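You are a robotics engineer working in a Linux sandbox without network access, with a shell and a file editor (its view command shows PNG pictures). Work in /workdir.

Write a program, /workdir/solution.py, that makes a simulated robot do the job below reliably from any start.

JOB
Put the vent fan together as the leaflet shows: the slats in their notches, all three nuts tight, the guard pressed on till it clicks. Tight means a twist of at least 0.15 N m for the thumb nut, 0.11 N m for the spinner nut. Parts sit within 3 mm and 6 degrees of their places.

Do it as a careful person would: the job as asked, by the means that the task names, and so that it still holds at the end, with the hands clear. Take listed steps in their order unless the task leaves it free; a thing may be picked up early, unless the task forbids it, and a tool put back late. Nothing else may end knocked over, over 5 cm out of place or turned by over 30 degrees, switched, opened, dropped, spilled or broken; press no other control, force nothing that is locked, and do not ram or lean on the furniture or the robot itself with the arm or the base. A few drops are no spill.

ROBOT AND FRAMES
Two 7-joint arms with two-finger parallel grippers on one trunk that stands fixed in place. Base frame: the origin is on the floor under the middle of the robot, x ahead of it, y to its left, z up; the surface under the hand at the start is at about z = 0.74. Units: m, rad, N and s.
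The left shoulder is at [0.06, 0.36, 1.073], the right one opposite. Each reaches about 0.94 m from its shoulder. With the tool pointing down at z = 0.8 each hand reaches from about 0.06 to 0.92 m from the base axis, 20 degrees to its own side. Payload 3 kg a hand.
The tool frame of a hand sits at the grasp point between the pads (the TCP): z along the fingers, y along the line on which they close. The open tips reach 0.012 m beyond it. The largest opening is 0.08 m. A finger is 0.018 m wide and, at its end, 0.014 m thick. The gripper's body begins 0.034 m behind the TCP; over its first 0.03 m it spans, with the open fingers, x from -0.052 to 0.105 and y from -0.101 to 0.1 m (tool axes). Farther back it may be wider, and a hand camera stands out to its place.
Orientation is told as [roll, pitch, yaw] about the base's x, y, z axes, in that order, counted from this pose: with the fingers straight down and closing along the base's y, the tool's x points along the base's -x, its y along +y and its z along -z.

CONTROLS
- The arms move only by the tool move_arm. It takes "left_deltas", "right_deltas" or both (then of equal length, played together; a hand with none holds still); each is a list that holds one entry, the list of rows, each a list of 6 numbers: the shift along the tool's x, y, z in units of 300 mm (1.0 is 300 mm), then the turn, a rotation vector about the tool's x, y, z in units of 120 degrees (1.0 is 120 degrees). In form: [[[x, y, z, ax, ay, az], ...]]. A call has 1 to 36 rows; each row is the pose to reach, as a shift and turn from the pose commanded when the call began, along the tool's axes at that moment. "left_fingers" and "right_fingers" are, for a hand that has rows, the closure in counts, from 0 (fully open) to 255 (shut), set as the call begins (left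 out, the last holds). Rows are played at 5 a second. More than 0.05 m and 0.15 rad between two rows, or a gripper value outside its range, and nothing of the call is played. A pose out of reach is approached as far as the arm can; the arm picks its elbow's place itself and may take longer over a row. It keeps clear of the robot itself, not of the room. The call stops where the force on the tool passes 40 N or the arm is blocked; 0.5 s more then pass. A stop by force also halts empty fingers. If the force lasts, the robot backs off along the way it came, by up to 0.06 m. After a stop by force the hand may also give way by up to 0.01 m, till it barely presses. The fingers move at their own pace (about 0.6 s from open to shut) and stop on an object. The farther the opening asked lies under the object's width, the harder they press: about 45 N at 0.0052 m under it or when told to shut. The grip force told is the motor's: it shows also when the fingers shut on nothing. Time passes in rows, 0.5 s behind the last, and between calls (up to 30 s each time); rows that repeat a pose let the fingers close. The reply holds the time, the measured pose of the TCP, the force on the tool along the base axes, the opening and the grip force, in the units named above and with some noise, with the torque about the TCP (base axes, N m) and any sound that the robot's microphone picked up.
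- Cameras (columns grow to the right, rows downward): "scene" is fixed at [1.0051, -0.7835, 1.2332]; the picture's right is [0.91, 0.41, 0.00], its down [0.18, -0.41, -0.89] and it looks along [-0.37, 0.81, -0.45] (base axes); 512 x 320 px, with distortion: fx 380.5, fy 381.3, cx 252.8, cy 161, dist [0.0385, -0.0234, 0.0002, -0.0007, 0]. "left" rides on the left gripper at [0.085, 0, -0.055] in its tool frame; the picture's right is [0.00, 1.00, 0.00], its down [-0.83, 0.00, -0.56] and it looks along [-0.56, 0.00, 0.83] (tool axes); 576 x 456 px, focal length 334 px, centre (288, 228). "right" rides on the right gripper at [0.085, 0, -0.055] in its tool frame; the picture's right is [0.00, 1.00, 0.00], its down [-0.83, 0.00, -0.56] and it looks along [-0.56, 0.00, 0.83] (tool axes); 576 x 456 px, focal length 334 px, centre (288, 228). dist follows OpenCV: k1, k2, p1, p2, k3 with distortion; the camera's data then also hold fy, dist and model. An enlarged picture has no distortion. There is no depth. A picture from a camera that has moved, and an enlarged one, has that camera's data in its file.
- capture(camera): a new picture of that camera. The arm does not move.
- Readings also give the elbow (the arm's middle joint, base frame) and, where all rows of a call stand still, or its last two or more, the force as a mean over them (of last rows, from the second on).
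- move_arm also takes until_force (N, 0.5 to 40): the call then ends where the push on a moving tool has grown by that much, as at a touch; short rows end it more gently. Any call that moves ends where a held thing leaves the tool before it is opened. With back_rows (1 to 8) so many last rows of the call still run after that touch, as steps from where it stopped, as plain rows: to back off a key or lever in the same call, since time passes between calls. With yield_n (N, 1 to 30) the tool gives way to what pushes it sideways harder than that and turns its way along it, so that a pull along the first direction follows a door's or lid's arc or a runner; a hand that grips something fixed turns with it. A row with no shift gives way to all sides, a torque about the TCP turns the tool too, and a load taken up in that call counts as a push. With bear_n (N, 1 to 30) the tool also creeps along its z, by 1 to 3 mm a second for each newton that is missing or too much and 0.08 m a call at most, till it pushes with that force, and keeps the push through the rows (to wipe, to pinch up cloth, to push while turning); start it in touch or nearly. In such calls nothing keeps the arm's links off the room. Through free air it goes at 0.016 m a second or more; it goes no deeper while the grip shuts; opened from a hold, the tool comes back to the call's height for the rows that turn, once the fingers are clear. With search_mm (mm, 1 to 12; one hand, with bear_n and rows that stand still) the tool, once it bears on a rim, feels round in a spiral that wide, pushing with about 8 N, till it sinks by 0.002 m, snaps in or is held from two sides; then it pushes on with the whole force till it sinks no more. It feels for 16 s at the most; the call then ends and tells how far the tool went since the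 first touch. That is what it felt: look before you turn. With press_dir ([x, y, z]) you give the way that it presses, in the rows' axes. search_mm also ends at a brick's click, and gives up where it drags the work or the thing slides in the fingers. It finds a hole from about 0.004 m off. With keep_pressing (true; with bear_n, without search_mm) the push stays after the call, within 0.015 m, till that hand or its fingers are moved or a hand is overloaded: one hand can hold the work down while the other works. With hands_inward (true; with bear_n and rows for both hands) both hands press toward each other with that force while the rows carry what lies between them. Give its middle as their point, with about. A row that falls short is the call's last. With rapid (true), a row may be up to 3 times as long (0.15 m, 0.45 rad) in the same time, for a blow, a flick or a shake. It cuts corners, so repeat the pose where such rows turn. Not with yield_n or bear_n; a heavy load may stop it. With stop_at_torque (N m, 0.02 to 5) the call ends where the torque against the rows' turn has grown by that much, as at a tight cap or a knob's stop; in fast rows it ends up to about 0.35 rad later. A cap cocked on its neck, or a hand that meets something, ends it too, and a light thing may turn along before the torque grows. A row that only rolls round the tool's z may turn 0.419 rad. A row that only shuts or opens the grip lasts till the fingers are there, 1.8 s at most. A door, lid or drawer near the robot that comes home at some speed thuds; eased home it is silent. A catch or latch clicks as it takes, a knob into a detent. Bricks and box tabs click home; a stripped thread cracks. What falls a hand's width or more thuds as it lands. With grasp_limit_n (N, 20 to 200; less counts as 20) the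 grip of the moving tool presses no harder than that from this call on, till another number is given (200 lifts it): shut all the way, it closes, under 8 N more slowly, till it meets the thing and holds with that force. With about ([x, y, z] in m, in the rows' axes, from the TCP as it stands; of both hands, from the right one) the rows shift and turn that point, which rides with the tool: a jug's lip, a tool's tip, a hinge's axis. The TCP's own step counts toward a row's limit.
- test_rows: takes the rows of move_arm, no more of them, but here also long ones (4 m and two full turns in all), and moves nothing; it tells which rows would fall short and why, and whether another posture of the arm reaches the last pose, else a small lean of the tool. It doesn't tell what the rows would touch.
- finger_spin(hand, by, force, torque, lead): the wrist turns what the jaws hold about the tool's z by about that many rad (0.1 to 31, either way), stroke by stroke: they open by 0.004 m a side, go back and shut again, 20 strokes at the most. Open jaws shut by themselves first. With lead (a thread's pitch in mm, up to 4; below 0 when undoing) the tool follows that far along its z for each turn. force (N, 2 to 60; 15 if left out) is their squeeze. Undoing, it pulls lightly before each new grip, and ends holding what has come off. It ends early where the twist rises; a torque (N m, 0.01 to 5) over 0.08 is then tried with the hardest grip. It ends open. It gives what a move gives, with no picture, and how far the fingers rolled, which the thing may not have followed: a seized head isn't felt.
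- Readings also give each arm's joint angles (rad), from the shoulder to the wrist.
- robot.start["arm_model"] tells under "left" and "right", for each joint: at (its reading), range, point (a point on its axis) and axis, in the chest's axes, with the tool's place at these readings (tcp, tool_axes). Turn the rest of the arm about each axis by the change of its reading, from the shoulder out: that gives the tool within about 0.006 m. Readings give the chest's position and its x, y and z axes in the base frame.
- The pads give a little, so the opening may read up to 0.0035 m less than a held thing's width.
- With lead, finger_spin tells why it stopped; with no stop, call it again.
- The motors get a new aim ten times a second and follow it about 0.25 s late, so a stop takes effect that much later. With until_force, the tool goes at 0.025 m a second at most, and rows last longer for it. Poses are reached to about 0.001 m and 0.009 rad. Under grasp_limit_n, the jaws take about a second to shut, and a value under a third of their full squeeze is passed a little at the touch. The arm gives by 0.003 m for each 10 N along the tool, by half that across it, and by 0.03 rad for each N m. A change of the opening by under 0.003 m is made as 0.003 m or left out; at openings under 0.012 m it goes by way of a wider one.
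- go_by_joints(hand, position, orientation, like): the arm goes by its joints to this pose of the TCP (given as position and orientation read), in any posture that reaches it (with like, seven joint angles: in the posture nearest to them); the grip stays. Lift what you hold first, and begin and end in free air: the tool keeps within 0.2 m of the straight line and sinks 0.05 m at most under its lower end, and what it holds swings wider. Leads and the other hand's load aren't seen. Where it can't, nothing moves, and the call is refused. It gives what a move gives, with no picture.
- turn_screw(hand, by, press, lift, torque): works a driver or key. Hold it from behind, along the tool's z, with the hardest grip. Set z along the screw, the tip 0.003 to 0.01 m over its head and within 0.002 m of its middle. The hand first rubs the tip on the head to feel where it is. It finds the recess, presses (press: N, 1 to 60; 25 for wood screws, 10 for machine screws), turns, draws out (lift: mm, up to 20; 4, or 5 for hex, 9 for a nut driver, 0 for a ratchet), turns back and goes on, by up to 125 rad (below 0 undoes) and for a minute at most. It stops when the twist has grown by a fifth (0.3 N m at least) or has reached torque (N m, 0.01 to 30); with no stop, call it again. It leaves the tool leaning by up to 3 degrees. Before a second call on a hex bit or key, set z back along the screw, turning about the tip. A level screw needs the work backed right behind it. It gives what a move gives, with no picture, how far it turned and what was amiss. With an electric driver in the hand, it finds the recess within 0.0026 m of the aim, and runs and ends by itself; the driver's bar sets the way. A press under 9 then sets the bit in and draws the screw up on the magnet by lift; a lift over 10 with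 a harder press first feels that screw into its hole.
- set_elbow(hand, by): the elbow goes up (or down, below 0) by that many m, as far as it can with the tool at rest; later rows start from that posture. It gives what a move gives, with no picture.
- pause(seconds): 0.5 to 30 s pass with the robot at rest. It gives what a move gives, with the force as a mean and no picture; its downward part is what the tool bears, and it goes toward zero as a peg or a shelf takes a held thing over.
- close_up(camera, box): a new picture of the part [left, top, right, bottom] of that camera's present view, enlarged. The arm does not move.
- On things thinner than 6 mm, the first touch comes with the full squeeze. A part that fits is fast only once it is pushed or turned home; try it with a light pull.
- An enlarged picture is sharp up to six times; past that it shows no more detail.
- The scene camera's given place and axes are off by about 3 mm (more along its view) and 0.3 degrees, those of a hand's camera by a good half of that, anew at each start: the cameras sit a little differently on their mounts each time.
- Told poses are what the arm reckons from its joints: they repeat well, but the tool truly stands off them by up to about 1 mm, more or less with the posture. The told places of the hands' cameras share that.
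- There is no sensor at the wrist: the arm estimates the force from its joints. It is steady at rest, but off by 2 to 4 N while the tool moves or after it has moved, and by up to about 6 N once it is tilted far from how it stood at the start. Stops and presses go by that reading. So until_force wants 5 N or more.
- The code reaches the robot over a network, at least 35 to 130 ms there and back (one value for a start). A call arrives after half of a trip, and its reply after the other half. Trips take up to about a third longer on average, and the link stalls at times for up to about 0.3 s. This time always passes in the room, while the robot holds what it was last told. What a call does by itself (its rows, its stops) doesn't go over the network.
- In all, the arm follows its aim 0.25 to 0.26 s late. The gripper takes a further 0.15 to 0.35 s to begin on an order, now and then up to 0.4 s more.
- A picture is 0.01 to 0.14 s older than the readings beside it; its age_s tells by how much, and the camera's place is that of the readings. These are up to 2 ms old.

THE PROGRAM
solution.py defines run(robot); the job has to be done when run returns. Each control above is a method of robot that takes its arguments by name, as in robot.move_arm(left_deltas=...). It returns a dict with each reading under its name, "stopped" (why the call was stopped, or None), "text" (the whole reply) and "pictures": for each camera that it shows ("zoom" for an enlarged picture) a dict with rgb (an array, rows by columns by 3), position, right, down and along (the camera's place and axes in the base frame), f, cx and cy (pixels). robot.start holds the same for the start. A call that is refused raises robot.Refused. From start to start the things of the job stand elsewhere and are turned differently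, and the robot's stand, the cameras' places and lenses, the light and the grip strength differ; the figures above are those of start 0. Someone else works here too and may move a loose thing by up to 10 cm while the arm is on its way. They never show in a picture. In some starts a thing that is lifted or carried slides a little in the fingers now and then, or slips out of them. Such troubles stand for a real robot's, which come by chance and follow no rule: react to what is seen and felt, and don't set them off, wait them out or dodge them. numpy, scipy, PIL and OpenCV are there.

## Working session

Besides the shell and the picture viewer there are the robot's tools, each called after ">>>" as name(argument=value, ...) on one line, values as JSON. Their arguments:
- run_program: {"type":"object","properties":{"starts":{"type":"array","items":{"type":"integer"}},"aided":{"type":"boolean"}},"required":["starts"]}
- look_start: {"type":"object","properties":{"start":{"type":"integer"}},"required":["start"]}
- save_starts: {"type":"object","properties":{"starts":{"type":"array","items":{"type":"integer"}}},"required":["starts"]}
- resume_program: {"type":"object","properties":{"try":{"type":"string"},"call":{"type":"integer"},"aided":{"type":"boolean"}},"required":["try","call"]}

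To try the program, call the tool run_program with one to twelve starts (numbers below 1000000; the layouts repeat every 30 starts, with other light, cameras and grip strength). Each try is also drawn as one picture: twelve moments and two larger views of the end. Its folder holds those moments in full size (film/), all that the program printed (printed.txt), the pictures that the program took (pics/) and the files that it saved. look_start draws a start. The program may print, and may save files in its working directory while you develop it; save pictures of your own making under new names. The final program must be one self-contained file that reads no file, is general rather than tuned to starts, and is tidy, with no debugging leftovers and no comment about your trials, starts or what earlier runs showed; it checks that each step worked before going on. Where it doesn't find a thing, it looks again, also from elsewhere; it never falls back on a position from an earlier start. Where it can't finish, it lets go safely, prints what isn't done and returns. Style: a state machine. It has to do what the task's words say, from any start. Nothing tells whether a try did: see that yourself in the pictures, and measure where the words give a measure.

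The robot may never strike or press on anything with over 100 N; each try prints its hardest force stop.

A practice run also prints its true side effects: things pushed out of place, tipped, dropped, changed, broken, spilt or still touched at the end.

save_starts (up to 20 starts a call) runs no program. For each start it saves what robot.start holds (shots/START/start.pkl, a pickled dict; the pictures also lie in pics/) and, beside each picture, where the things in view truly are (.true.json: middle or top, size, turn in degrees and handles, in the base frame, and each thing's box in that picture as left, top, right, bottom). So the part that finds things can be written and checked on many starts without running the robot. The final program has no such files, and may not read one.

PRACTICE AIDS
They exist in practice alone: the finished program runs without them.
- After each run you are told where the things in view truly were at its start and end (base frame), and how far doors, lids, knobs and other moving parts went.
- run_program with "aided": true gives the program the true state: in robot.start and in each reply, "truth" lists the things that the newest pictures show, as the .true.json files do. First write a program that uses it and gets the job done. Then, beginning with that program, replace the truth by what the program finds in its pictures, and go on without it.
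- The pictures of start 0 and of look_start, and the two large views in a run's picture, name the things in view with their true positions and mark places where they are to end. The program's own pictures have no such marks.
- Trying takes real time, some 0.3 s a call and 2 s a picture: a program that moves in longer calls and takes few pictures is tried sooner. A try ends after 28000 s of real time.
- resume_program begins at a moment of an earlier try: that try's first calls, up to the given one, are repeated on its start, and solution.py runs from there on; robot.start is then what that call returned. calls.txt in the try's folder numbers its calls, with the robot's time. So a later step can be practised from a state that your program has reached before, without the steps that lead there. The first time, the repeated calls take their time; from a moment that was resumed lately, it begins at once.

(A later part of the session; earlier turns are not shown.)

```bash
cd /workdir && cat src/p4_arm.py src/p5_bench.py
```

```text
# ---------------------------------------------------------------- the arms

FLIP = np.array([-1.0, 1.0, -1.0])
WIDEST = 0.08
TRAVEL = 0.89


class Setback(Exception):
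    """A step didn't work out."""


class Link:
    """The robot, its latest readings and what it has heard."""

    def __init__(self, robot):
        self.robot, self.reply, self.sounds = robot, robot.start, []

    def call(self, control, **arguments):
        try:
            self.reply = getattr(self.robot, control)(**arguments)
        except self.robot.Refused as refusal:
            raise Setback(f"{control} was refused: {refusal}") from refusal
        self.sounds += [line for line in self.reply["text"].splitlines() if line.startswith("heard")]
        return self.reply

    def heard(self, *words):
        return any(word in sound for sound in self.sounds for word in words)


class Arm:
    """One arm with its gripper and camera.

    Rows count from the commanded pose, which the arm misses by a little each time. So that pose is kept
    as the aim, and is drawn toward the readings only slowly.
    """

    def __init__(self, link, side):
        self.link, self.side = link, side
        self.sign = 1 if side == "left" else -1
        self.shoulder = np.array([0.06, self.sign * 0.36, 1.073])
        self.mount, self.balance = MOUNT, np.ones(3)
        self.aim, self.trust = self.pose, 1

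    def reading(self, name):
        return self.link.reply[f"{self.side}_{name}"]

    @property
    def pose(self):
        return posed(self.reading("position"), self.reading("orientation"))

    @property
    def opening(self):
        return self.reading("opening")

    def wrist(self, pose):
        """How far the wrist is turned from the middle of its range at this pose."""
        x, y, _ = pose[:3, 3] - self.shoulder
        return wrap(yaw_of(pose) - np.arctan2(y, x) + self.sign * 45 * DEG)

    def slack(self, pose):
        """How far inside the arm's reach a pose lies; the wrist's range counts 0.1 m a radian."""
        reach = 0.81 - np.linalg.norm(pose[:2, 3] - self.shoulder[:2])
        return min(reach, 0.1 * (155 * DEG - abs(self.wrist(pose))))

    def line(self, start, end, stride):
        """Poses along the straight way, turning the way that the wrist can."""
        first, last = (np.r_[pose[:3, 3], angles_of(pose)] for pose in (start, end))
        change = last - first
        change[5] = self.wrist(end) - self.wrist(start) + wrap(change[5] - self.wrist(end) + self.wrist(start))
        count = int(max(np.linalg.norm(change[:3]) / stride, np.linalg.norm(change[3:]) / 0.13)) + 1
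        steps = first + np.outer(np.arange(1, count + 1) / count, change)
        return [posed(step[:3], step[3:]) for step in steps]

    def send(self, rows, opening=None, **options):
        """Plays rows of shift (m) and turn (rad) in the hand's axes; tells why the call was stopped, if it was."""
        rows = np.array(rows, float)
        options[f"{self.side}_deltas"] = [(rows * np.r_[FLIP / 0.3, FLIP / (120 * DEG)]).tolist()]
        if opening is not None:
            options[f"{self.side}_fingers"] = round(255 * (1 - opening / WIDEST))
        stopped = self.link.call("move_arm", **options)["stopped"]
        self.aim = self.aim @ pose_of(rows[-1, :3], spin(rows[-1, 3:]))
        if stopped and ("until_force" not in options or "held thing" in stopped):
            self.aim, self.trust = self.pose, 1
            raise Setback(f"the {self.side} arm was stopped: {stopped}")
        return stopped

    def play(self, poses, opening=None, **options):
        return self.send([step_between(self.aim, pose) for pose in poses], opening, **options)

    def follow(self, poses, opening=None):
        """Goes through the poses, where nothing should be in the way."""
        for i in range(0, len(poses), 20):
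            part = poses[i:i + 20]
            self.play(part + part[-1:], opening)
            distance, turn = gap(self.pose, self.aim)
            self.trust = 1 if distance > 2.5 * MM or turn > 1.2 * DEG else min(self.trust + 1, 8)
            step = step_between(self.aim, self.pose) / self.trust
            self.aim = self.aim @ pose_of(step[:3], spin(step[3:]))
            if distance > 12 * MM or turn > 4 * DEG:
                raise Setback(f"the {self.side} arm fell short")

    def go(self, *targets, opening=None, stride=0.035):
        ends = [self.aim, *targets]
        self.follow([pose for start, end in zip(ends, targets) for pose in self.line(start, end, stride)], opening)

    def travel(self, target, opening=None):
        """Goes up, across and down."""
        corners = [at_height(pose, TRAVEL) for pose in (self.aim, target) if pose[2, 3] < TRAVEL - 5 * MM]
        self.go(*corners, target, opening=opening)

    def lower(self, target):
        """Goes gently to a pose nearby and stops at a touch; gives the height by which it fell short."""
        start = self.aim
        if self.play(self.line(start, target, max(4 * MM, gap(start, target)[0] / 30)), until_force=7):
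            self.aim = min(self.line(start, target, 0.2 * MM), key=lambda pose: gap(pose, self.pose)[0])
        return self.pose[2, 3] - target[2, 3]

    def press(self, poses, force):
        """Goes through the poses while bearing down with a force; then eases off."""
        self.play(poses, bear_n=force)
        for _ in range(6):
            if self.reading("ft_force")[2] > 6:
                self.rise(0.3 * MM * self.reading("ft_force")[2])
        self.aim, self.trust = self.pose, 1

    def rise(self, height):
        self.play(self.line(self.aim, raised(self.aim, height), 0.015))

    def advance(self, distance):
        """Goes the way that the fingers point."""
        self.send(np.outer((1, 2, 3), (0, 0, -distance / 3, 0, 0, 0)))

    def fingers(self, opening):
        self.send([np.zeros(6)], opening)

    def roll(self, angle, sink=0.0, press=0.0):
        """Turns the hand about its own axis, anticlockwise from above; it sinks on the way, and by press at once."""
        count = int(abs(angle) / 0.39) + 1
        shares = np.r_[np.zeros(2 * (press != 0)), np.arange(1, count + 1) / count]
        self.send(np.outer(shares, (0, 0, -sink, 0, 0, angle)) - (0, 0, press, 0, 0, 0))

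    def within_wrist(self, angle):
        """The roll that comes nearest to this angle, give or take a full turn, within the wrist's range."""
        joint = self.reading("joint angles")[6] + 45 * DEG
        return joint - np.clip(wrap(joint - angle), -158 * DEG, 158 * DEG)

    def unwind(self):
        """Goes back to the plain posture, in free air, if the shoulder's joints have turned against each other."""
        joints = self.reading("joint angles")
        if abs(joints[2]) > 0.8:
            with suppress(Setback):
                self.link.call("go_by_joints", hand=self.side, like=[joints[0] + joints[2], 0, 0, *joints[3:]],
                               position=self.reading("position"), orientation=self.reading("orientation"))
            self.aim, self.trust = self.pose, 1

    def look(self):
        picture = self.link.robot.capture(camera=self.side)["pictures"][self.side]
        return View(picture, self.reading("position"), self.opening, self.mount, self.balance)


# ---------------------------------------------------------------- handling the parts

@dataclass(frozen=True)
class Part:
    """A kind of part and how it is handled; lengths in mm."""
    name: str
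    shape: Shape
    side: str       # the arm that handles it
    height: float
    hold: float     # the grasp point's height over its underside
    width: float    # the opening when it is held
    gape: float     # the opening with which the fingers come down
    lift: float     # its underside's height over the table when it is carried

    def fills(self, arm):
        return abs(arm.opening / MM - self.width) < 2


SLAT_PART = Part("slat", SLAT, "left", 9, 15.5, 6.7, 15, 52)
PIN_PART = Part("slat", STRAY_SLAT, "left", 22, 13, 4.6, 20, 52)
HOUSING_PART = Part("housing", HOUSING, "right", 72, 41, 41.6, 50, 43)
NUT_PART = Part("thumb nut", NUT, "right", 17, 20, 21.6, 34, 40)
WHEEL_PART = Part("fan wheel", WHEEL, "left", 22, 27, 30.8, 42, 52)
SPINNER_PART = Part("spinner nut", SPINNER, "right", 18, 17.5, 21.9, 34, 43)
GUARD_PART = Part("guard", GUARD, "left", 42, 44, 30.5, 45, 43)

HAND_OUTLINE = MM * np.array([(x, y, 34) for x in (-26, 26) for y in range(-100, 101, 25)]
                             + [(x, y, 48) for x in (-105, -70, 50) for y in (-25, 25)]
                             + [(0, y, -12) for y in (-35, 35)])
FEELERS = MM * np.array([(0, 0), (1.2, 0), (-1.2, 0), (0, 1.2), (0, -1.2), (2.4, 0), (-2.4, 0)])
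OVER_TUBE = TABLE + 98 * MM
BERTH = 0.135


@dataclass
class Load:
    """A part in a hand."""
    part: Part
    pose: np.ndarray    # in the hand's axes
    support: float = 0.0


class Bench:
    """What is known of the table, and the skills that the job's steps share."""

    def __init__(self, robot):
        self.link = Link(robot)
        self.arms = {side: Arm(self.link, side) for side in ("left", "right")}
        self.left, self.right = self.arms.values()
        self.trays, self.leaflet = {}, None
        self.work, self.shape = None, FRAME     # where the frame lies, and what is on top of the work
        self.play = np.zeros(2)                 # how far the housing sits off the frame's middle
        self.spot = None                        # where it should lie
        self.load = None
        self.home = None                        # where the latest part was taken from
        self.fellows = []                       # where the others of its kind are
        self.stray = None                       # a part that may lie anyhow, and about where
        self.misses = Counter()

    def park(self, arm):
        rest = upright(self.leaflet[0, 3] + 0.03, arm.sign * 0.42, 1.03)
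        if gap(arm.pose, rest)[0] > 20 * MM:
            arm.travel(rest)

    def use(self, side):
        """Gives an arm, with the other out of its way."""
        self.park(self.right if side == "left" else self.left)
        return self.arms[side]

    def room(self, arm, hand, beside_tube=False):
        """The least that the hand has to spare: to the leaflet, to its arm's limits and to the housing's tube."""
        points = carry(hand, HAND_OUTLINE)
        ahead = carry(inverse(self.leaflet), points)
        spare = [arm.slack(hand), (ahead[:, 0] + ahead[:, 2] / LEAFLET_SLOPE).min()]
        if beside_tube:
            local = carry(inverse(self.work), points)
            spare.append(np.maximum(np.linalg.norm(local[:, :2], axis=1) - 56 * MM, local[:, 2] - 96 * MM).min())
        return min(*spare, 20 * MM)

    def overlook(self, arm, centre, height):
        """A picture of the table about a place."""
        arm.travel(upright(max(centre[0] - 0.05, self.leaflet[0, 3]), np.clip(centre[1], -0.42, 0.42), height))
        arm.unwind()
        return arm.look()

    def sight(self, view, guess):
        """Measures the work, if it lies near the guess: what is on top, and then the frame under that."""
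        guesses = [pose_of(shift) @ guess for shift in np.r_[[(0, 0, 0)], ring(4 * MM, 0, 6)]]
        top, support = best_fit(self.shape, guesses, [view], lying(self.shape, 1 * MM))
        frame = top
        if self.shape is not FRAME and support > 0.6:
            turns = sorted(np.arange(-44, 46, 2) * DEG, key=abs)
            guesses = [upright(*top[:3, 3], yaw_of(self.work) + turn) for turn in turns]
            frame, support = best_fit(BASE, guesses, [view], (MM, MM, 0.2 * MM, 1e-6, 1e-6, 0.1), reach=2 * MM,
                                      others=[(TUBE, top), (self.shape, top)])
        if support < 0.6 or apart(top, frame) > 3 * MM or view.painted(self.shape, top) < FAINTEST_PAINT:
            return False
        self.work, self.play = frame, carry(inverse(frame), top[:3, 3])[:2]
        return True

    def locate(self, arm):
        """Measures the work anew, looking farther round if it has moved; gives a picture of it."""
        for ahead, aside, height in ((0, 0, 0.98), (0, 0, 1.05), (0.06, 0.08 * arm.sign, 1.05), (0.06, 0, 1.05)):
            centre = self.work[:2, 3] + (ahead, aside)
            view = self.overlook(arm, centre, height)
            guesses = [self.work, *candidates(self.shape, view, centre, 0.16, TABLE, 4)]
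            if any(self.sight(view, guess) for guess in guesses):
                if np.linalg.norm(centre - self.work[:2, 3]) < 0.04 and height < 1:
                    return view
                return self.overlook(arm, self.work[:2, 3], 0.98)
        raise Setback("the work is not in sight")

    def on_axis(self, height):
        """A pose on the housing's shaft, so many mm over the frame's underside."""
        return shifted(self.work, *self.play, height * MM)

    def on_work(self, pose):
        return np.abs(carry(inverse(self.work), pose[:3, 3])[:2]).max() < 82 * MM

    def within_tray(self, point):
        """How far inside a tray's outline a point lies."""
        return max(cv2.pointPolygonTest(np.float32(corners), np.float32(point[:2]), True)
                   for corners in self.trays.values())

    def seek(self, arm, part):
        """The poses of the loose parts of a kind that lie level: on their tray, or else round about."""
        tray, work = self.trays[part.side].mean(0), self.work[:2, 3]
        for centre in (tray, (tray + work) / 2, tray + (0.1, 0), tray + (0, arm.sign * 0.1), work + (0.08, 0)):
            view = self.overlook(arm, centre, 1.03)
            found = [pose for floor in (TRAY_FLOOR, TABLE)
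                     for pose, support in find(part.shape, view, centre, 0.24, floor, 12)
                     if support > 0.75 and (self.within_tray(pose[:, 3]) > 0) == (floor > TABLE)
                     and not self.on_work(pose) and carry(inverse(self.leaflet), pose[:3, 3])[0] > 0]
            if found and part is HOUSING_PART:
                turns = [found[0] @ upright(0, 0, 0, turn) for turn in (0, np.pi / 2)]
                return [max(turns, key=lambda turn: fit(HOLES, turn, [view], [0.3 * MM] * 3 + [1e-6] * 3, 1 * MM)[1])]
            if found:
                return sorted(found, key=lambda pose: apart(pose, self.work))
        self.stray = part, self.work
        raise Setback(f"no {part.name} is in sight")

    def cramped(self, part, hand):
        """The share of the open fingertips that would come down on a tray's rim, the frame or a fellow part."""
        tips = carry(hand, MM * np.array([(x, side * (part.gape / 2 + y), -12)
                                          for x in (-9, 0, 9) for y in (0, 7, 14) for side in (-1, 1)]))
        met = np.array([tip[2] < TRAY_RIM and -2 * MM < self.within_tray(tip) < 9 * MM for tip in tips])
        for shape, pose in [(FRAME, self.work), *((part.shape, fellow) for fellow in self.fellows)]:
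            met |= shape.hides(carry(inverse(pose) @ hand, (0, 0, 1)), carry(inverse(pose), tips), 1 * MM)
        return met.mean()

    def vacancy(self, arm):
        """The pose on the arm's tray that lies farthest from anything."""
        corners = self.trays[arm.side]
        view = self.overlook(arm, corners.mean(0), 1.03)
        xs, ys = (np.arange(axis.min() - 0.02, axis.max() + 0.02, CELL) for axis in corners.T)
        green = np.multiply(*view.flatten(view.colours["green"], xs, ys, TRAY_FLOOR)) > 0.5
        i, j = np.unravel_index(cv2.distanceTransform(np.uint8(green), cv2.DIST_L2, 5).argmax(), green.shape)
        return upright(xs[i], ys[j], TRAY_FLOOR)

    def choose_grip(self, arm, part, pose, goals=()):
        """The hand's pose in the part's axes that leaves most room, where it is taken and at one of its goals."""
        misses = self.misses[part.name]
        liked_yaw = (0 if part.side == "left" else np.pi / 2) + 1.1 * misses
        liked_offset = (0, 0, 30, -30)[misses % 4] * MM
        step = np.pi if part is SLAT_PART else np.pi / 2 if part is HOUSING_PART else np.pi / 12
        offsets = range(-40, 41, 10) if part is SLAT_PART else [0]
        grips = [upright(x * MM, 0, part.hold * MM, yaw) for x in offsets for yaw in np.arange(0, 2 * np.pi, step)]

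        def merit(grip):
            hand = unrolled(pose @ grip)
            there = max((self.room(arm, goal @ grip) for goal in goals), default=1)
            here = self.room(arm, hand, self.shape is not FRAME)
            roll, pitch, yaw = angles_of(pose @ grip)
            liking = np.cos(yaw - liked_yaw) - 20 * abs(roll) + 5 * pitch - 1.2 * abs(grip[0, 3] - liked_offset) / MM
            return min(here, there) + MM * (liking - 150 * np.sqrt(self.cramped(part, hand)))

        return max(grips, key=merit)

    def approach(self, arm, part, pose, grip, spread, views=()):
        """Brings the hand over a part, and measures that twice on the way; gives its pose."""
        shape, hover = part.shape, (part.height - part.hold + 22) * MM
        arm.travel(shifted(unrolled(pose @ grip), z=hover + 0.1), part.gape * MM)
        far = arm.look()
        pose, support = fit(shape, pose, [far], lying(shape), 4 * MM)
        if support > 0.5:
            self.descend(arm, part, shifted(unrolled(pose @ grip), z=hover))
            near = arm.look()
            support = fit(shape, pose, [near], spread)[1]
        if support < 0.55:
            self.misses[part.name] += 1
            if self.misses[part.name] > 1 and not self.stray:
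                self.stray, self.home = (part, pose), None
            raise Setback(f"the {part.name} has moved")
        pose, _ = fit(shape, pose, [*views, far, near], spread)
        arm.go(shifted(unrolled(pose @ grip), z=hover))
        return pose

    def drag(self, arm, pose):
        """Presses on a slat whose ridge lies too near something for the fingers, and draws it toward its flap."""
        hands = [levelled(pose @ upright(0, 5 * MM, 21 * MM, yaw)) for yaw in (-np.pi / 2, np.pi / 2)]
        hand = max(hands, key=lambda hand: self.room(arm, hand))
        arm.travel(raised(hand, 15 * MM), 0)
        arm.lower(raised(hand, -4 * MM))
        arm.press(arm.line(arm.aim, pose_of(16 * MM * levelled(pose)[:3, 1]) @ arm.aim, 3 * MM), 8)
        arm.rise(15 * MM)

    def descend(self, arm, part, hand, deeper=0.0):
        """Lowers the open fingers to a pose at a part, and so much deeper if nothing is in the way."""
        if arm.lower(raised(hand, -deeper)) > 3 * MM + deeper:
            self.misses[part.name] += 1
            raise Setback(f"the fingers met something at the {part.name}")

    def seize(self, arm, part, pose, grip, deeper=0.0):
        try:
            self.descend(arm, part, unrolled(pose @ grip), deeper)
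        except Setback:
            if part is SLAT_PART and tilt_of(pose) < 3 * DEG:
                self.drag(arm, pose)
            raise
        arm.fingers(0)
        if not part.fills(arm):
            self.misses[part.name] += 1
            self.stray = part, pose
            raise Setback(f"the fingers missed the {part.name}")
        self.misses[part.name] = 0
        self.load = Load(part, pose_of((inverse(arm.pose) @ pose)[:3, 3] * (1, 0, 1), grip[:3, :3].T))

    def pick(self, arm, part, pose, views):
        """Grips a part that may lie askew."""
        grip = self.choose_grip(arm, part, pose)
        if tilt_of(unrolled(pose @ grip)) > 30 * DEG:
            raise Setback(f"the {part.name} lies too steeply to be gripped")
        self.seize(arm, part, self.approach(arm, part, pose, grip, ASKEW, views), grip, 3 * MM)

    def fetch(self, part, goals=(), built_in=()):
        """Finds a part, grips it, and notes how it sits in the fingers."""
        arm, self.fellows, self.home = self.use(part.side), list(built_in), None
        loose = self.seek(arm, part)
        self.home = loose.pop(self.misses[part.name] % len(loose))
        self.fellows += loose
        grip = self.choose_grip(arm, part, self.home, goals)
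        self.seize(arm, part, self.approach(arm, part, self.home, grip, lying(part.shape, 0.7 * MM)), grip)
        pose, self.load.support = fit(part.shape, arm.pose @ self.load.pose, [arm.look()], lying(part.shape, 0.02 * MM))
        if self.load.support < 0.35:
            raise Setback(f"the {part.name} sits badly in the fingers")
        self.load.pose = inverse(arm.pose) @ pose
        return arm

    def hand_for(self, pose):
        """The hand's pose that gives the held part this pose."""
        return pose @ inverse(self.load.pose)

    def turned_for(self, pose, yaw):
        """The pose of a round held part at this place when the hand has this yaw."""
        return upright(*pose[:3, 3], yaw + yaw_of(self.load.pose))

    def bring(self, arm, pose):
        """Carries the held part to a pose: low, but within a berth of the tube high enough to clear it."""
        goal, drop = self.hand_for(pose), self.load.pose[2, 3]
        low = TABLE + self.load.part.lift * MM - drop
        way = [arm.aim, *arm.line(arm.aim, goal, 5 * MM)]
        near = [hand for hand in way if apart(hand, self.work) < BERTH]
        if self.shape is FRAME or min(apart(hand, self.work) for hand in way) > 0.085:
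            corners = [at_height(hand, max(low, arm.aim[2, 3])) for hand in (arm.aim, goal)]
        else:
            corners = [at_height(hand, low) for hand in (arm.aim, near[0]) if apart(arm.aim, self.work) > BERTH]
            corners += [at_height(hand, OVER_TUBE - drop) for hand in (near[0], near[-1])]
            if apart(goal, self.work) > BERTH:
                corners.append(at_height(goal, OVER_TUBE - drop))
        arm.go(*corners, goal, stride=0.02)

    def inspect(self, arm):
        """Checks that the held part still sits in the fingers as it did; gives the picture."""
        load = self.load
        view, expected = arm.look(), arm.pose @ load.pose
        spread = (1 * MM, 1 * MM, 0.3 * MM, 0.02, 0.02, 0.02)
        fits = [fit(load.part.shape, raised(expected, -sag * MM), [view], spread, 2 * MM) for sag in (0, 3, 6, 9)]
        pose, support = max(fits, key=lambda pair: pair[1] + 0.12 * (pair is fits[0]))
        distance, turn = gap(pose, expected)
        if not load.part.fills(arm) or support < load.support - 0.35 or distance > 2 * MM or turn > 3 * DEG:
            raise Setback(f"the {load.part.name} has slid in the fingers")
        return view

    def measure(self, shape, guess, views, spread, others=()):
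        """Fits a shape to pictures in which the held part hides some of it."""
        others = [*others, *((self.load.part.shape, view.hand @ self.load.pose) for view in views)]
        return fit(shape, guess, views, spread, others=others)

    def confirm(self, shape, guess, views, others=()):
        """The pose of the work, or of a part of it, as seen past the held part."""
        pose, support = self.measure(shape, guess, views, lying(shape, 0.7 * MM), others)
        if support < 0.5 or apart(pose, guess) > 5 * MM:
            raise Setback("the work isn't where it was")
        return pose

    def set_down(self, arm, pose, hover, allowed):
        """Lowers the held part to a pose; where it lands more than allowed above it, feels round for the way in."""
        for x, y in FEELERS:
            hand = shifted(self.hand_for(pose), x, y)
            arm.go(at_height(arm.aim, hand[2, 3] + hover), raised(hand, hover), stride=0.02)
            if arm.lower(raised(hand, -2 * MM)) < allowed + 2 * MM:
                return
        raise Setback(f"the {self.load.part.name} doesn't go into its place")

    def release(self, arm, gape):
        arm.rise(0.5 * MM)
        arm.fingers(gape * MM)
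        self.load = None

    def put_back(self, arm):
        """Lays the held part down where it was taken from."""
        part, home = self.load.part, self.home
        if not part.shape.period:
            home = self.turned_for(home, np.pi / 2 * (part.side == "right"))
        homes = [home @ upright(0, 0, 0, turn) for turn in (0, np.pi)]
        home = max(homes, key=lambda home: self.room(arm, self.hand_for(home)))
        self.bring(arm, raised(home, 20 * MM))
        arm.lower(self.hand_for(raised(home, -4 * MM)))
        self.release(arm, part.gape)
        self.stray = None

    def clear_hands(self):
        """Lets go of whatever is gripped, and lifts the hands."""
        for arm in self.arms.values():
            if arm.reading("gripper_force") > 5:
                arm.fingers(arm.opening + 10 * MM)
            if arm.pose[2, 3] < TRAVEL - 5 * MM:
                arm.go(at_height(arm.aim, TRAVEL), stride=0.02)
```

```bash
cd /workdir && cat src/p1_geometry.py src/p2_shapes.py
```

```text
"""Puts the vent fan together: slats, housing, two thumb nuts, wheel, spinner nut and guard.

Things are found by fitting models of their edges to the hand cameras' pictures. Job holds the states, and run
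steps through them. A step that fails one of its checks raises Setback; the part is then laid back or fetched
from where it fell, and the step is tried again.
"""
from collections import Counter
from contextlib import suppress
from dataclasses import dataclass

import cv2
import numpy as np
from scipy.spatial.transform import Rotation

MM = 0.001
DEG = np.pi / 180


# ---------------------------------------------------------------- geometry

def unit(vector):
    return vector / np.linalg.norm(vector)


def pose_of(place=(0, 0, 0), axes=np.eye(3)):
    pose = np.eye(4)
    pose[:3, :3], pose[:3, 3] = axes, place
    return pose


def spin(vector):
    return Rotation.from_rotvec(vector).as_matrix()


def upright(x, y, z, yaw=0.0):
    return pose_of((x, y, z), spin([0, 0, yaw]))


def raised(pose, rise):
    return pose_of((0, 0, rise)) @ pose


def at_height(pose, z):
    return raised(pose, z - pose[2, 3])


def carry(pose, points):
    return np.asarray(points, float) @ pose[:3, :3].T + pose[:3, 3]


def shifted(pose, x=0.0, y=0.0, z=0.0):
    """The pose moved along its own axes."""
    return pose @ pose_of((x, y, z))


def inverse(pose):
    return np.linalg.inv(pose)


def angles_of(pose):
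    return Rotation.from_matrix(pose[:3, :3]).as_euler("xyz")


def posed(place, angles):
    return pose_of(place, Rotation.from_euler("xyz", angles).as_matrix())


def unrolled(hand):
    """A hand's pose turned about its fingertips till they close along a level line."""
    return shifted(posed(carry(hand, (0, 0, -9 * MM)), angles_of(hand) * (0, 1, 1)), z=9 * MM)


def yaw_of(pose):
    return np.arctan2(pose[1, 0], pose[0, 0])


def tilt_of(pose):
    return np.arccos(np.clip(pose[2, 2], -1, 1))


def overturned(pose):
    return tilt_of(pose) > 55 * DEG


def levelled(pose):
    return upright(*pose[:3, 3], yaw_of(pose))


def wrap(angle, period=2 * np.pi):
    return (angle + period / 2) % period - period / 2


def apart(one, other):
    """The level distance between two poses."""
    return np.linalg.norm(one[:2, 3] - other[:2, 3])


def step_between(one, other):
    """The shift and the rotation vector that lead from one pose to another, in the first one's axes."""
    step = inverse(one) @ other
    return np.r_[step[:3, 3], Rotation.from_matrix(step[:3, :3]).as_rotvec()]


def gap(one, other):
    """The distance and the angle between two poses."""
    return np.linalg.norm(step_between(one, other).reshape(2, 3), axis=1)


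def ring(radius, z, count=12):
    turn = np.linspace(0, 2 * np.pi, count, endpoint=False)
    return np.c_[radius * np.cos(turn), radius * np.sin(turn), np.full(count, z)]


class Shape:
    """A thing's model, given in mm: its sharp edges, its solid bodies and some coloured spots.

    period is the turn after which it looks the same (0 for a round thing).
    """

    def __init__(self, spacing, period=2 * np.pi):
        self.spacing, self.period = spacing, period
        self.points, self.tangents, self.walls = np.zeros((0, 3)), np.zeros((0, 3)), np.zeros(0)
        self.rods, self.boxes, self.tubes, self.spots = [], [], [], []
        self.attitudes = [np.eye(4)]    # the ways in which it can lie on a floor

    def _add(self, points, tangents, wall=0):
        self.points = np.vstack([self.points, points * MM])
        self.tangents = np.vstack([self.tangents, np.broadcast_to(tangents, points.shape)])
        self.walls = np.r_[self.walls, np.full(len(points), wall * MM)]

    def line(self, start, end, wall=0):
        """wall is the height of an upright face below the line that looks to its right."""
        start, end = np.array(start, float), np.array(end, float)
        length = np.linalg.norm(end - start)
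        count = max(2, round(length / self.spacing))
        self._add(start + np.outer((np.arange(count) + 0.5) / count, end - start), (end - start) / length, wall)

    def rectangle(self, x0, x1, y0, y1, z, wall=0):
        corners = [(x0, y0, z), (x1, y0, z), (x1, y1, z), (x0, y1, z)]
        for i in range(4):
            self.line(corners[i - 1], corners[i], wall)

    def circle(self, radius, z, x=0.0, y=0.0):
        spokes = ring(1, 0, max(16, round(2 * np.pi * radius / self.spacing)))
        self._add(radius * spokes + (x, y, z), np.cross((0, 0, 1), spokes))

    def rod(self, radius, start, end):
        """A cylinder, seen by its two flanks."""
        count = round(np.linalg.norm(np.subtract(end, start)) / self.spacing)
        self.rods.append((radius * MM, np.linspace(start, end, count) * MM))

    def box(self, x0, x1, y0, y1, z0, z1):
        self.boxes.append(np.sort([[x0, y0, z0], [x1, y1, z1]], axis=0) * MM)

    def tube(self, outer, z0, z1, inner=0.0, x=0.0, y=0.0):
        self.tubes.append(np.array([outer, inner, z0, z1, x, y]) * MM)

    def paint(self, colour, points):
        self.spots.append((colour, np.array(points, float) * MM))

    def middle(self, pose):
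        return carry(pose, (self.points.min(0) + self.points.max(0)) / 2)

    def outline(self, eye):
        """Points on the edges as the eye sees them, and the edges' directions there.

        A wall that is seen nearly edge-on shows its foot, not its top.
        """
        rays = eye - self.points
        breadth = self.walls * (np.cross(self.tangents, (0, 0, 1)) * rays).sum(1) / np.linalg.norm(rays, axis=1)
        sunk = np.outer(self.walls * (breadth > 0) * (breadth < 3.5 * MM), (0, 0, 1))
        points, tangents = [self.points - sunk], [self.tangents]
        for radius, axis in self.rods:
            along = unit(axis[-1] - axis[0])
            for side in (-1, 1):
                points.append(axis + side * radius * unit(np.cross(along, eye - axis[0])))
                tangents.append(np.tile(along, (len(axis), 1)))
        return np.vstack(points), np.vstack(tangents)

    def hides(self, eye, points, grow):
        """Which of the points the bodies, grown by a margin, hide from the eye (all in the thing's axes)."""
        rays = points - eye
        rays[np.abs(rays) < 1e-9] = 1e-9
        hidden = np.zeros(len(points), bool)
        for low, high in self.boxes:
            ends = np.sort([(low - grow - eye) / rays, (high + grow - eye) / rays], axis=0)
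            hidden |= np.maximum(ends[0].max(1), 0) < np.minimum(ends[1].min(1), 1)
        for outer, inner, z0, z1, x, y in self.tubes:
            ends = np.sort([(z0 - grow - eye[2]) / rays[:, 2], (z1 + grow - eye[2]) / rays[:, 2]], axis=0)
            first, last = np.maximum(ends[0], 0), np.minimum(ends[1], 1)
            start, flat = eye[:2] - (x, y), rays[:, :2]
            nearest = np.clip(-(flat @ start) / (flat ** 2).sum(1), first, last)
            reach = [np.linalg.norm(start + flat * t[:, None], axis=1) for t in (nearest, first, last)]
            hidden |= (first < last) & (reach[0] < outer + grow) & (np.maximum(*reach[1:]) > inner - grow)
        return hidden


# ---------------------------------------------------------------- the things
# A part's origin is the middle of its underside. A hand's axes are the base's when it points down at yaw 0.

TABLE, TRAY_FLOOR, TRAY_RIM = 0.74, 0.744, 0.754
LEAFLET_SLOPE = 1.75

# In the frame's axes, in mm: the notches' x, the studs' x and -y, and the heights at which the parts sit.
NOTCHES = (32, 4, -24, -52)
STUD = 66
SLAT_SEAT, HOUSING_SEAT, NUT_SEAT, WHEEL_SEAT, SPINNER_SEAT, GUARD_SEAT = 6, 16, 20, 56, 78, 74


def finger_shape(opening):
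    shape = Shape(0.5)
    for side in (-1, 1):
        pad = side * opening / MM / 2
        shape.box(-9, 9, pad, pad + side * 14, -9, 6)
        shape.box(-10.5, 10.5, pad + side * 8, pad + side * 22, 4, 14)
        shape.box(-11, 11, pad + side * 10, pad + side * 28, 14, 40)
    return shape


def pad_shape():
    """The edges of the fully open fingers' pads."""
    shape = Shape(0.5)
    for side in (-1, 1):
        for x, z in ((-8.8, -8.77), (-8.8, 6.12), (8.8, 6.14)):
            shape.line((x, side * 42, z), (x, side * 47.5, z))
        shape.line((-8.8, side * 49.44, -7), (-8.8, side * 49.44, 5))
    return shape


def frame_shape():
    """x points to the label."""
    shape = Shape(2.0)
    shape.rectangle(-80, 80, -80, 80, 16, wall=16)
    shape.rectangle(63.7, 75.5, -30, 30, 16.35)
    for side in (-1, 1):
        shape.line((side * 58.5, -54, 16), (side * 58.5, 54, 16))
        for x in NOTCHES:
            shape.line((x + 6, side * 56, 16), (x + 22, side * 56, 16))
            shape.line((x - 3, side * 65.3, 16), (x + 3, side * 65.3, 16))
        shape.box(side * 58.5, side * 80, -80, 80, 0, 16)
        shape.box(-80, 80, side * 65.5, side * 80, 0, 16)
        shape.tube(2.5, 16, 30, x=side * STUD, y=-side * STUD)
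    shape.paint("white", [(x, y, 16) for x in (-70, -35, 0, 35) for y in (-73, 73)] + [(-70, 0, 16)])
    shape.paint("red", [(x, y, 16) for x in (66, 70, 73) for y in (-27, -15, 0, 15, 27)])
    return shape


def stud_shape():
    """A stud above the housing's plate."""
    shape = Shape(0.4, 0)
    shape.rod(2.45, (0, 0, 2.5), (0, 0, 8.9))
    return shape


def slat_shape():
    """x runs along the ridge, y to the flap's free edge."""
    shape = Shape(1.5)
    shape.rectangle(-55, 55, -3.8, 3.8, 9)
    shape.line((-55, 22.2, 1.5), (55, 22.2, 1.5))
    for side in (-1, 1):
        shape.line((side * 55, 6, 1.5), (side * 55, 22, 1.5))
        shape.line((side * 55, 6, 0), (side * 55, 22, 0))
    shape.box(-55, 55, -3.8, 3.8, 0, 9)
    shape.box(-55, 55, 0, 22, 0, 1.5)
    shape.box(-64, 64, -2.7, 2.7, 2, 7)
    shape.paint("grey", [(x, y, z) for x in (-48, -24, 0, 24, 48) for y, z in ((0, 9), (17, 1.5))])
    return shape


def stray_slat_shape():
    """With its underside and its pins, which tell which way up it lies."""
    shape = Shape(1.5)
    shape.rectangle(-55, 55, -3.8, 3.8, 9)
    shape.rectangle(-55, 55, -3.8, 22.2, 0)
    shape.line((-55, 22.2, 1.5), (55, 22.2, 1.5))
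    shape.box(-55, 55, -3.8, 3.8, 0, 9)
    shape.box(-55, 55, 0, 22.2, 0, 1.5)
    for side in (-1, 1):
        shape.rod(2.7, (side * 56, 0, 4.5), (side * 63.5, 0, 4.5))
        shape.line((side * 64, -2, 4.5), (side * 64, 2, 4.5))
    shape.paint("slate", [(x, y, z) for x in (-48, -24, 0, 24, 48) for y, z in ((0, 9), (15, 1.5), (9, 0))])
    shape.paint("slate", [(x, 0, 4.5) for x in (-61, -59, 59, 61)])
    shape.attitudes += [posed((0, 0, z * MM), (roll * DEG, 0, 0)) for z, roll in ((4, 90), (9, 175))]
    return shape


def tube_shape(lift, period=0):
    """The housing's tube on its plate."""
    shape = Shape(2.0, period)
    shape.circle(55.5, lift + 66)
    shape.circle(52, lift + 66)
    shape.tube(55.5, lift, lift + 66, inner=52)
    shape.paint("white", ring(70, lift + 4, 8))
    return shape


def housing_shape():
    """Without its holes, which alone tell its corners apart."""
    shape = tube_shape(0, np.pi / 2)
    shape.rectangle(-77.1, 77.1, -77.1, 77.1, 4, wall=4)
    shape.circle(19.1, 40.5)
    shape.circle(2, 72)
    shape.box(-77, 77, -77, 77, 0, 4)
    shape.tube(21, 0, 39)
    shape.tube(3, 0, 71)
    return shape


def holes_shape():
    shape = Shape(1.0, np.pi)
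    for side in (-1, 1):
        shape.circle(3.75, 4, x=side * STUD, y=-side * STUD)
    return shape


def base_shape():
    """What shows of the frame under the housing's plate and the thumb nuts."""
    shape = Shape(2.0, np.pi / 2)
    shape.rectangle(-80, 80, -80, 80, 16, wall=16)
    shape.box(-77, 77, -77, 77, 0, 20)
    for side in (-1, 1):
        shape.tube(12, 20, 37, x=side * STUD, y=-side * STUD)
    return shape


def nut_shape():
    shape = Shape(1.0, 0)
    shape.circle(11.4, 16.7)
    shape.circle(3.4, 17)
    shape.circle(11.4, 5)
    shape.tube(11.4, 5, 16.7)
    shape.paint("black", ring(7, 16.7, 8))
    return shape


def wheel_shape():
    shape = Shape(1.5, 0)
    shape.circle(15.85, 21.6)
    shape.circle(3.55, 21.3)
    shape.tube(15.8, 0, 21.3)
    shape.tube(48, 0, 14)
    shape.paint("teal", ring(10, 21.6, 8))
    return shape


def spinner_shape():
    shape = Shape(1.0, 0)
    shape.circle(10, 16.8)
    shape.circle(11.7, 13)
    shape.circle(11.6, 2)
    shape.tube(11.6, 2, 13)
    shape.tube(10, 0, 16.8)
    shape.paint("orange", ring(7, 16.8, 8))
    return shape


def guard_shape(lift):
    shape = Shape(2.0, 0)
    for radius, z in ((60, 11.3), (50.7, 11.3), (15.9, 41.6), (60, 0)):
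        shape.circle(radius, lift + z)
    shape.tube(60, lift, lift + 11.3, inner=56)
    shape.tube(15.9, lift + 28, lift + 41.6)
    shape.paint("white", ring(55, lift + 11.3))
    shape.paint("white", ring(9, lift + 41.6, 6))
    return shape


PADS, FRAME, BARE_STUD = pad_shape(), frame_shape(), stud_shape()
SLAT, STRAY_SLAT = slat_shape(), stray_slat_shape()
HOUSING, HOLES, NUT, WHEEL = housing_shape(), holes_shape(), nut_shape(), wheel_shape()
SPINNER, GUARD = spinner_shape(), guard_shape(0)
BASE, TUBE, CAPPED = base_shape(), tube_shape(HOUSING_SEAT), guard_shape(GUARD_SEAT)
```

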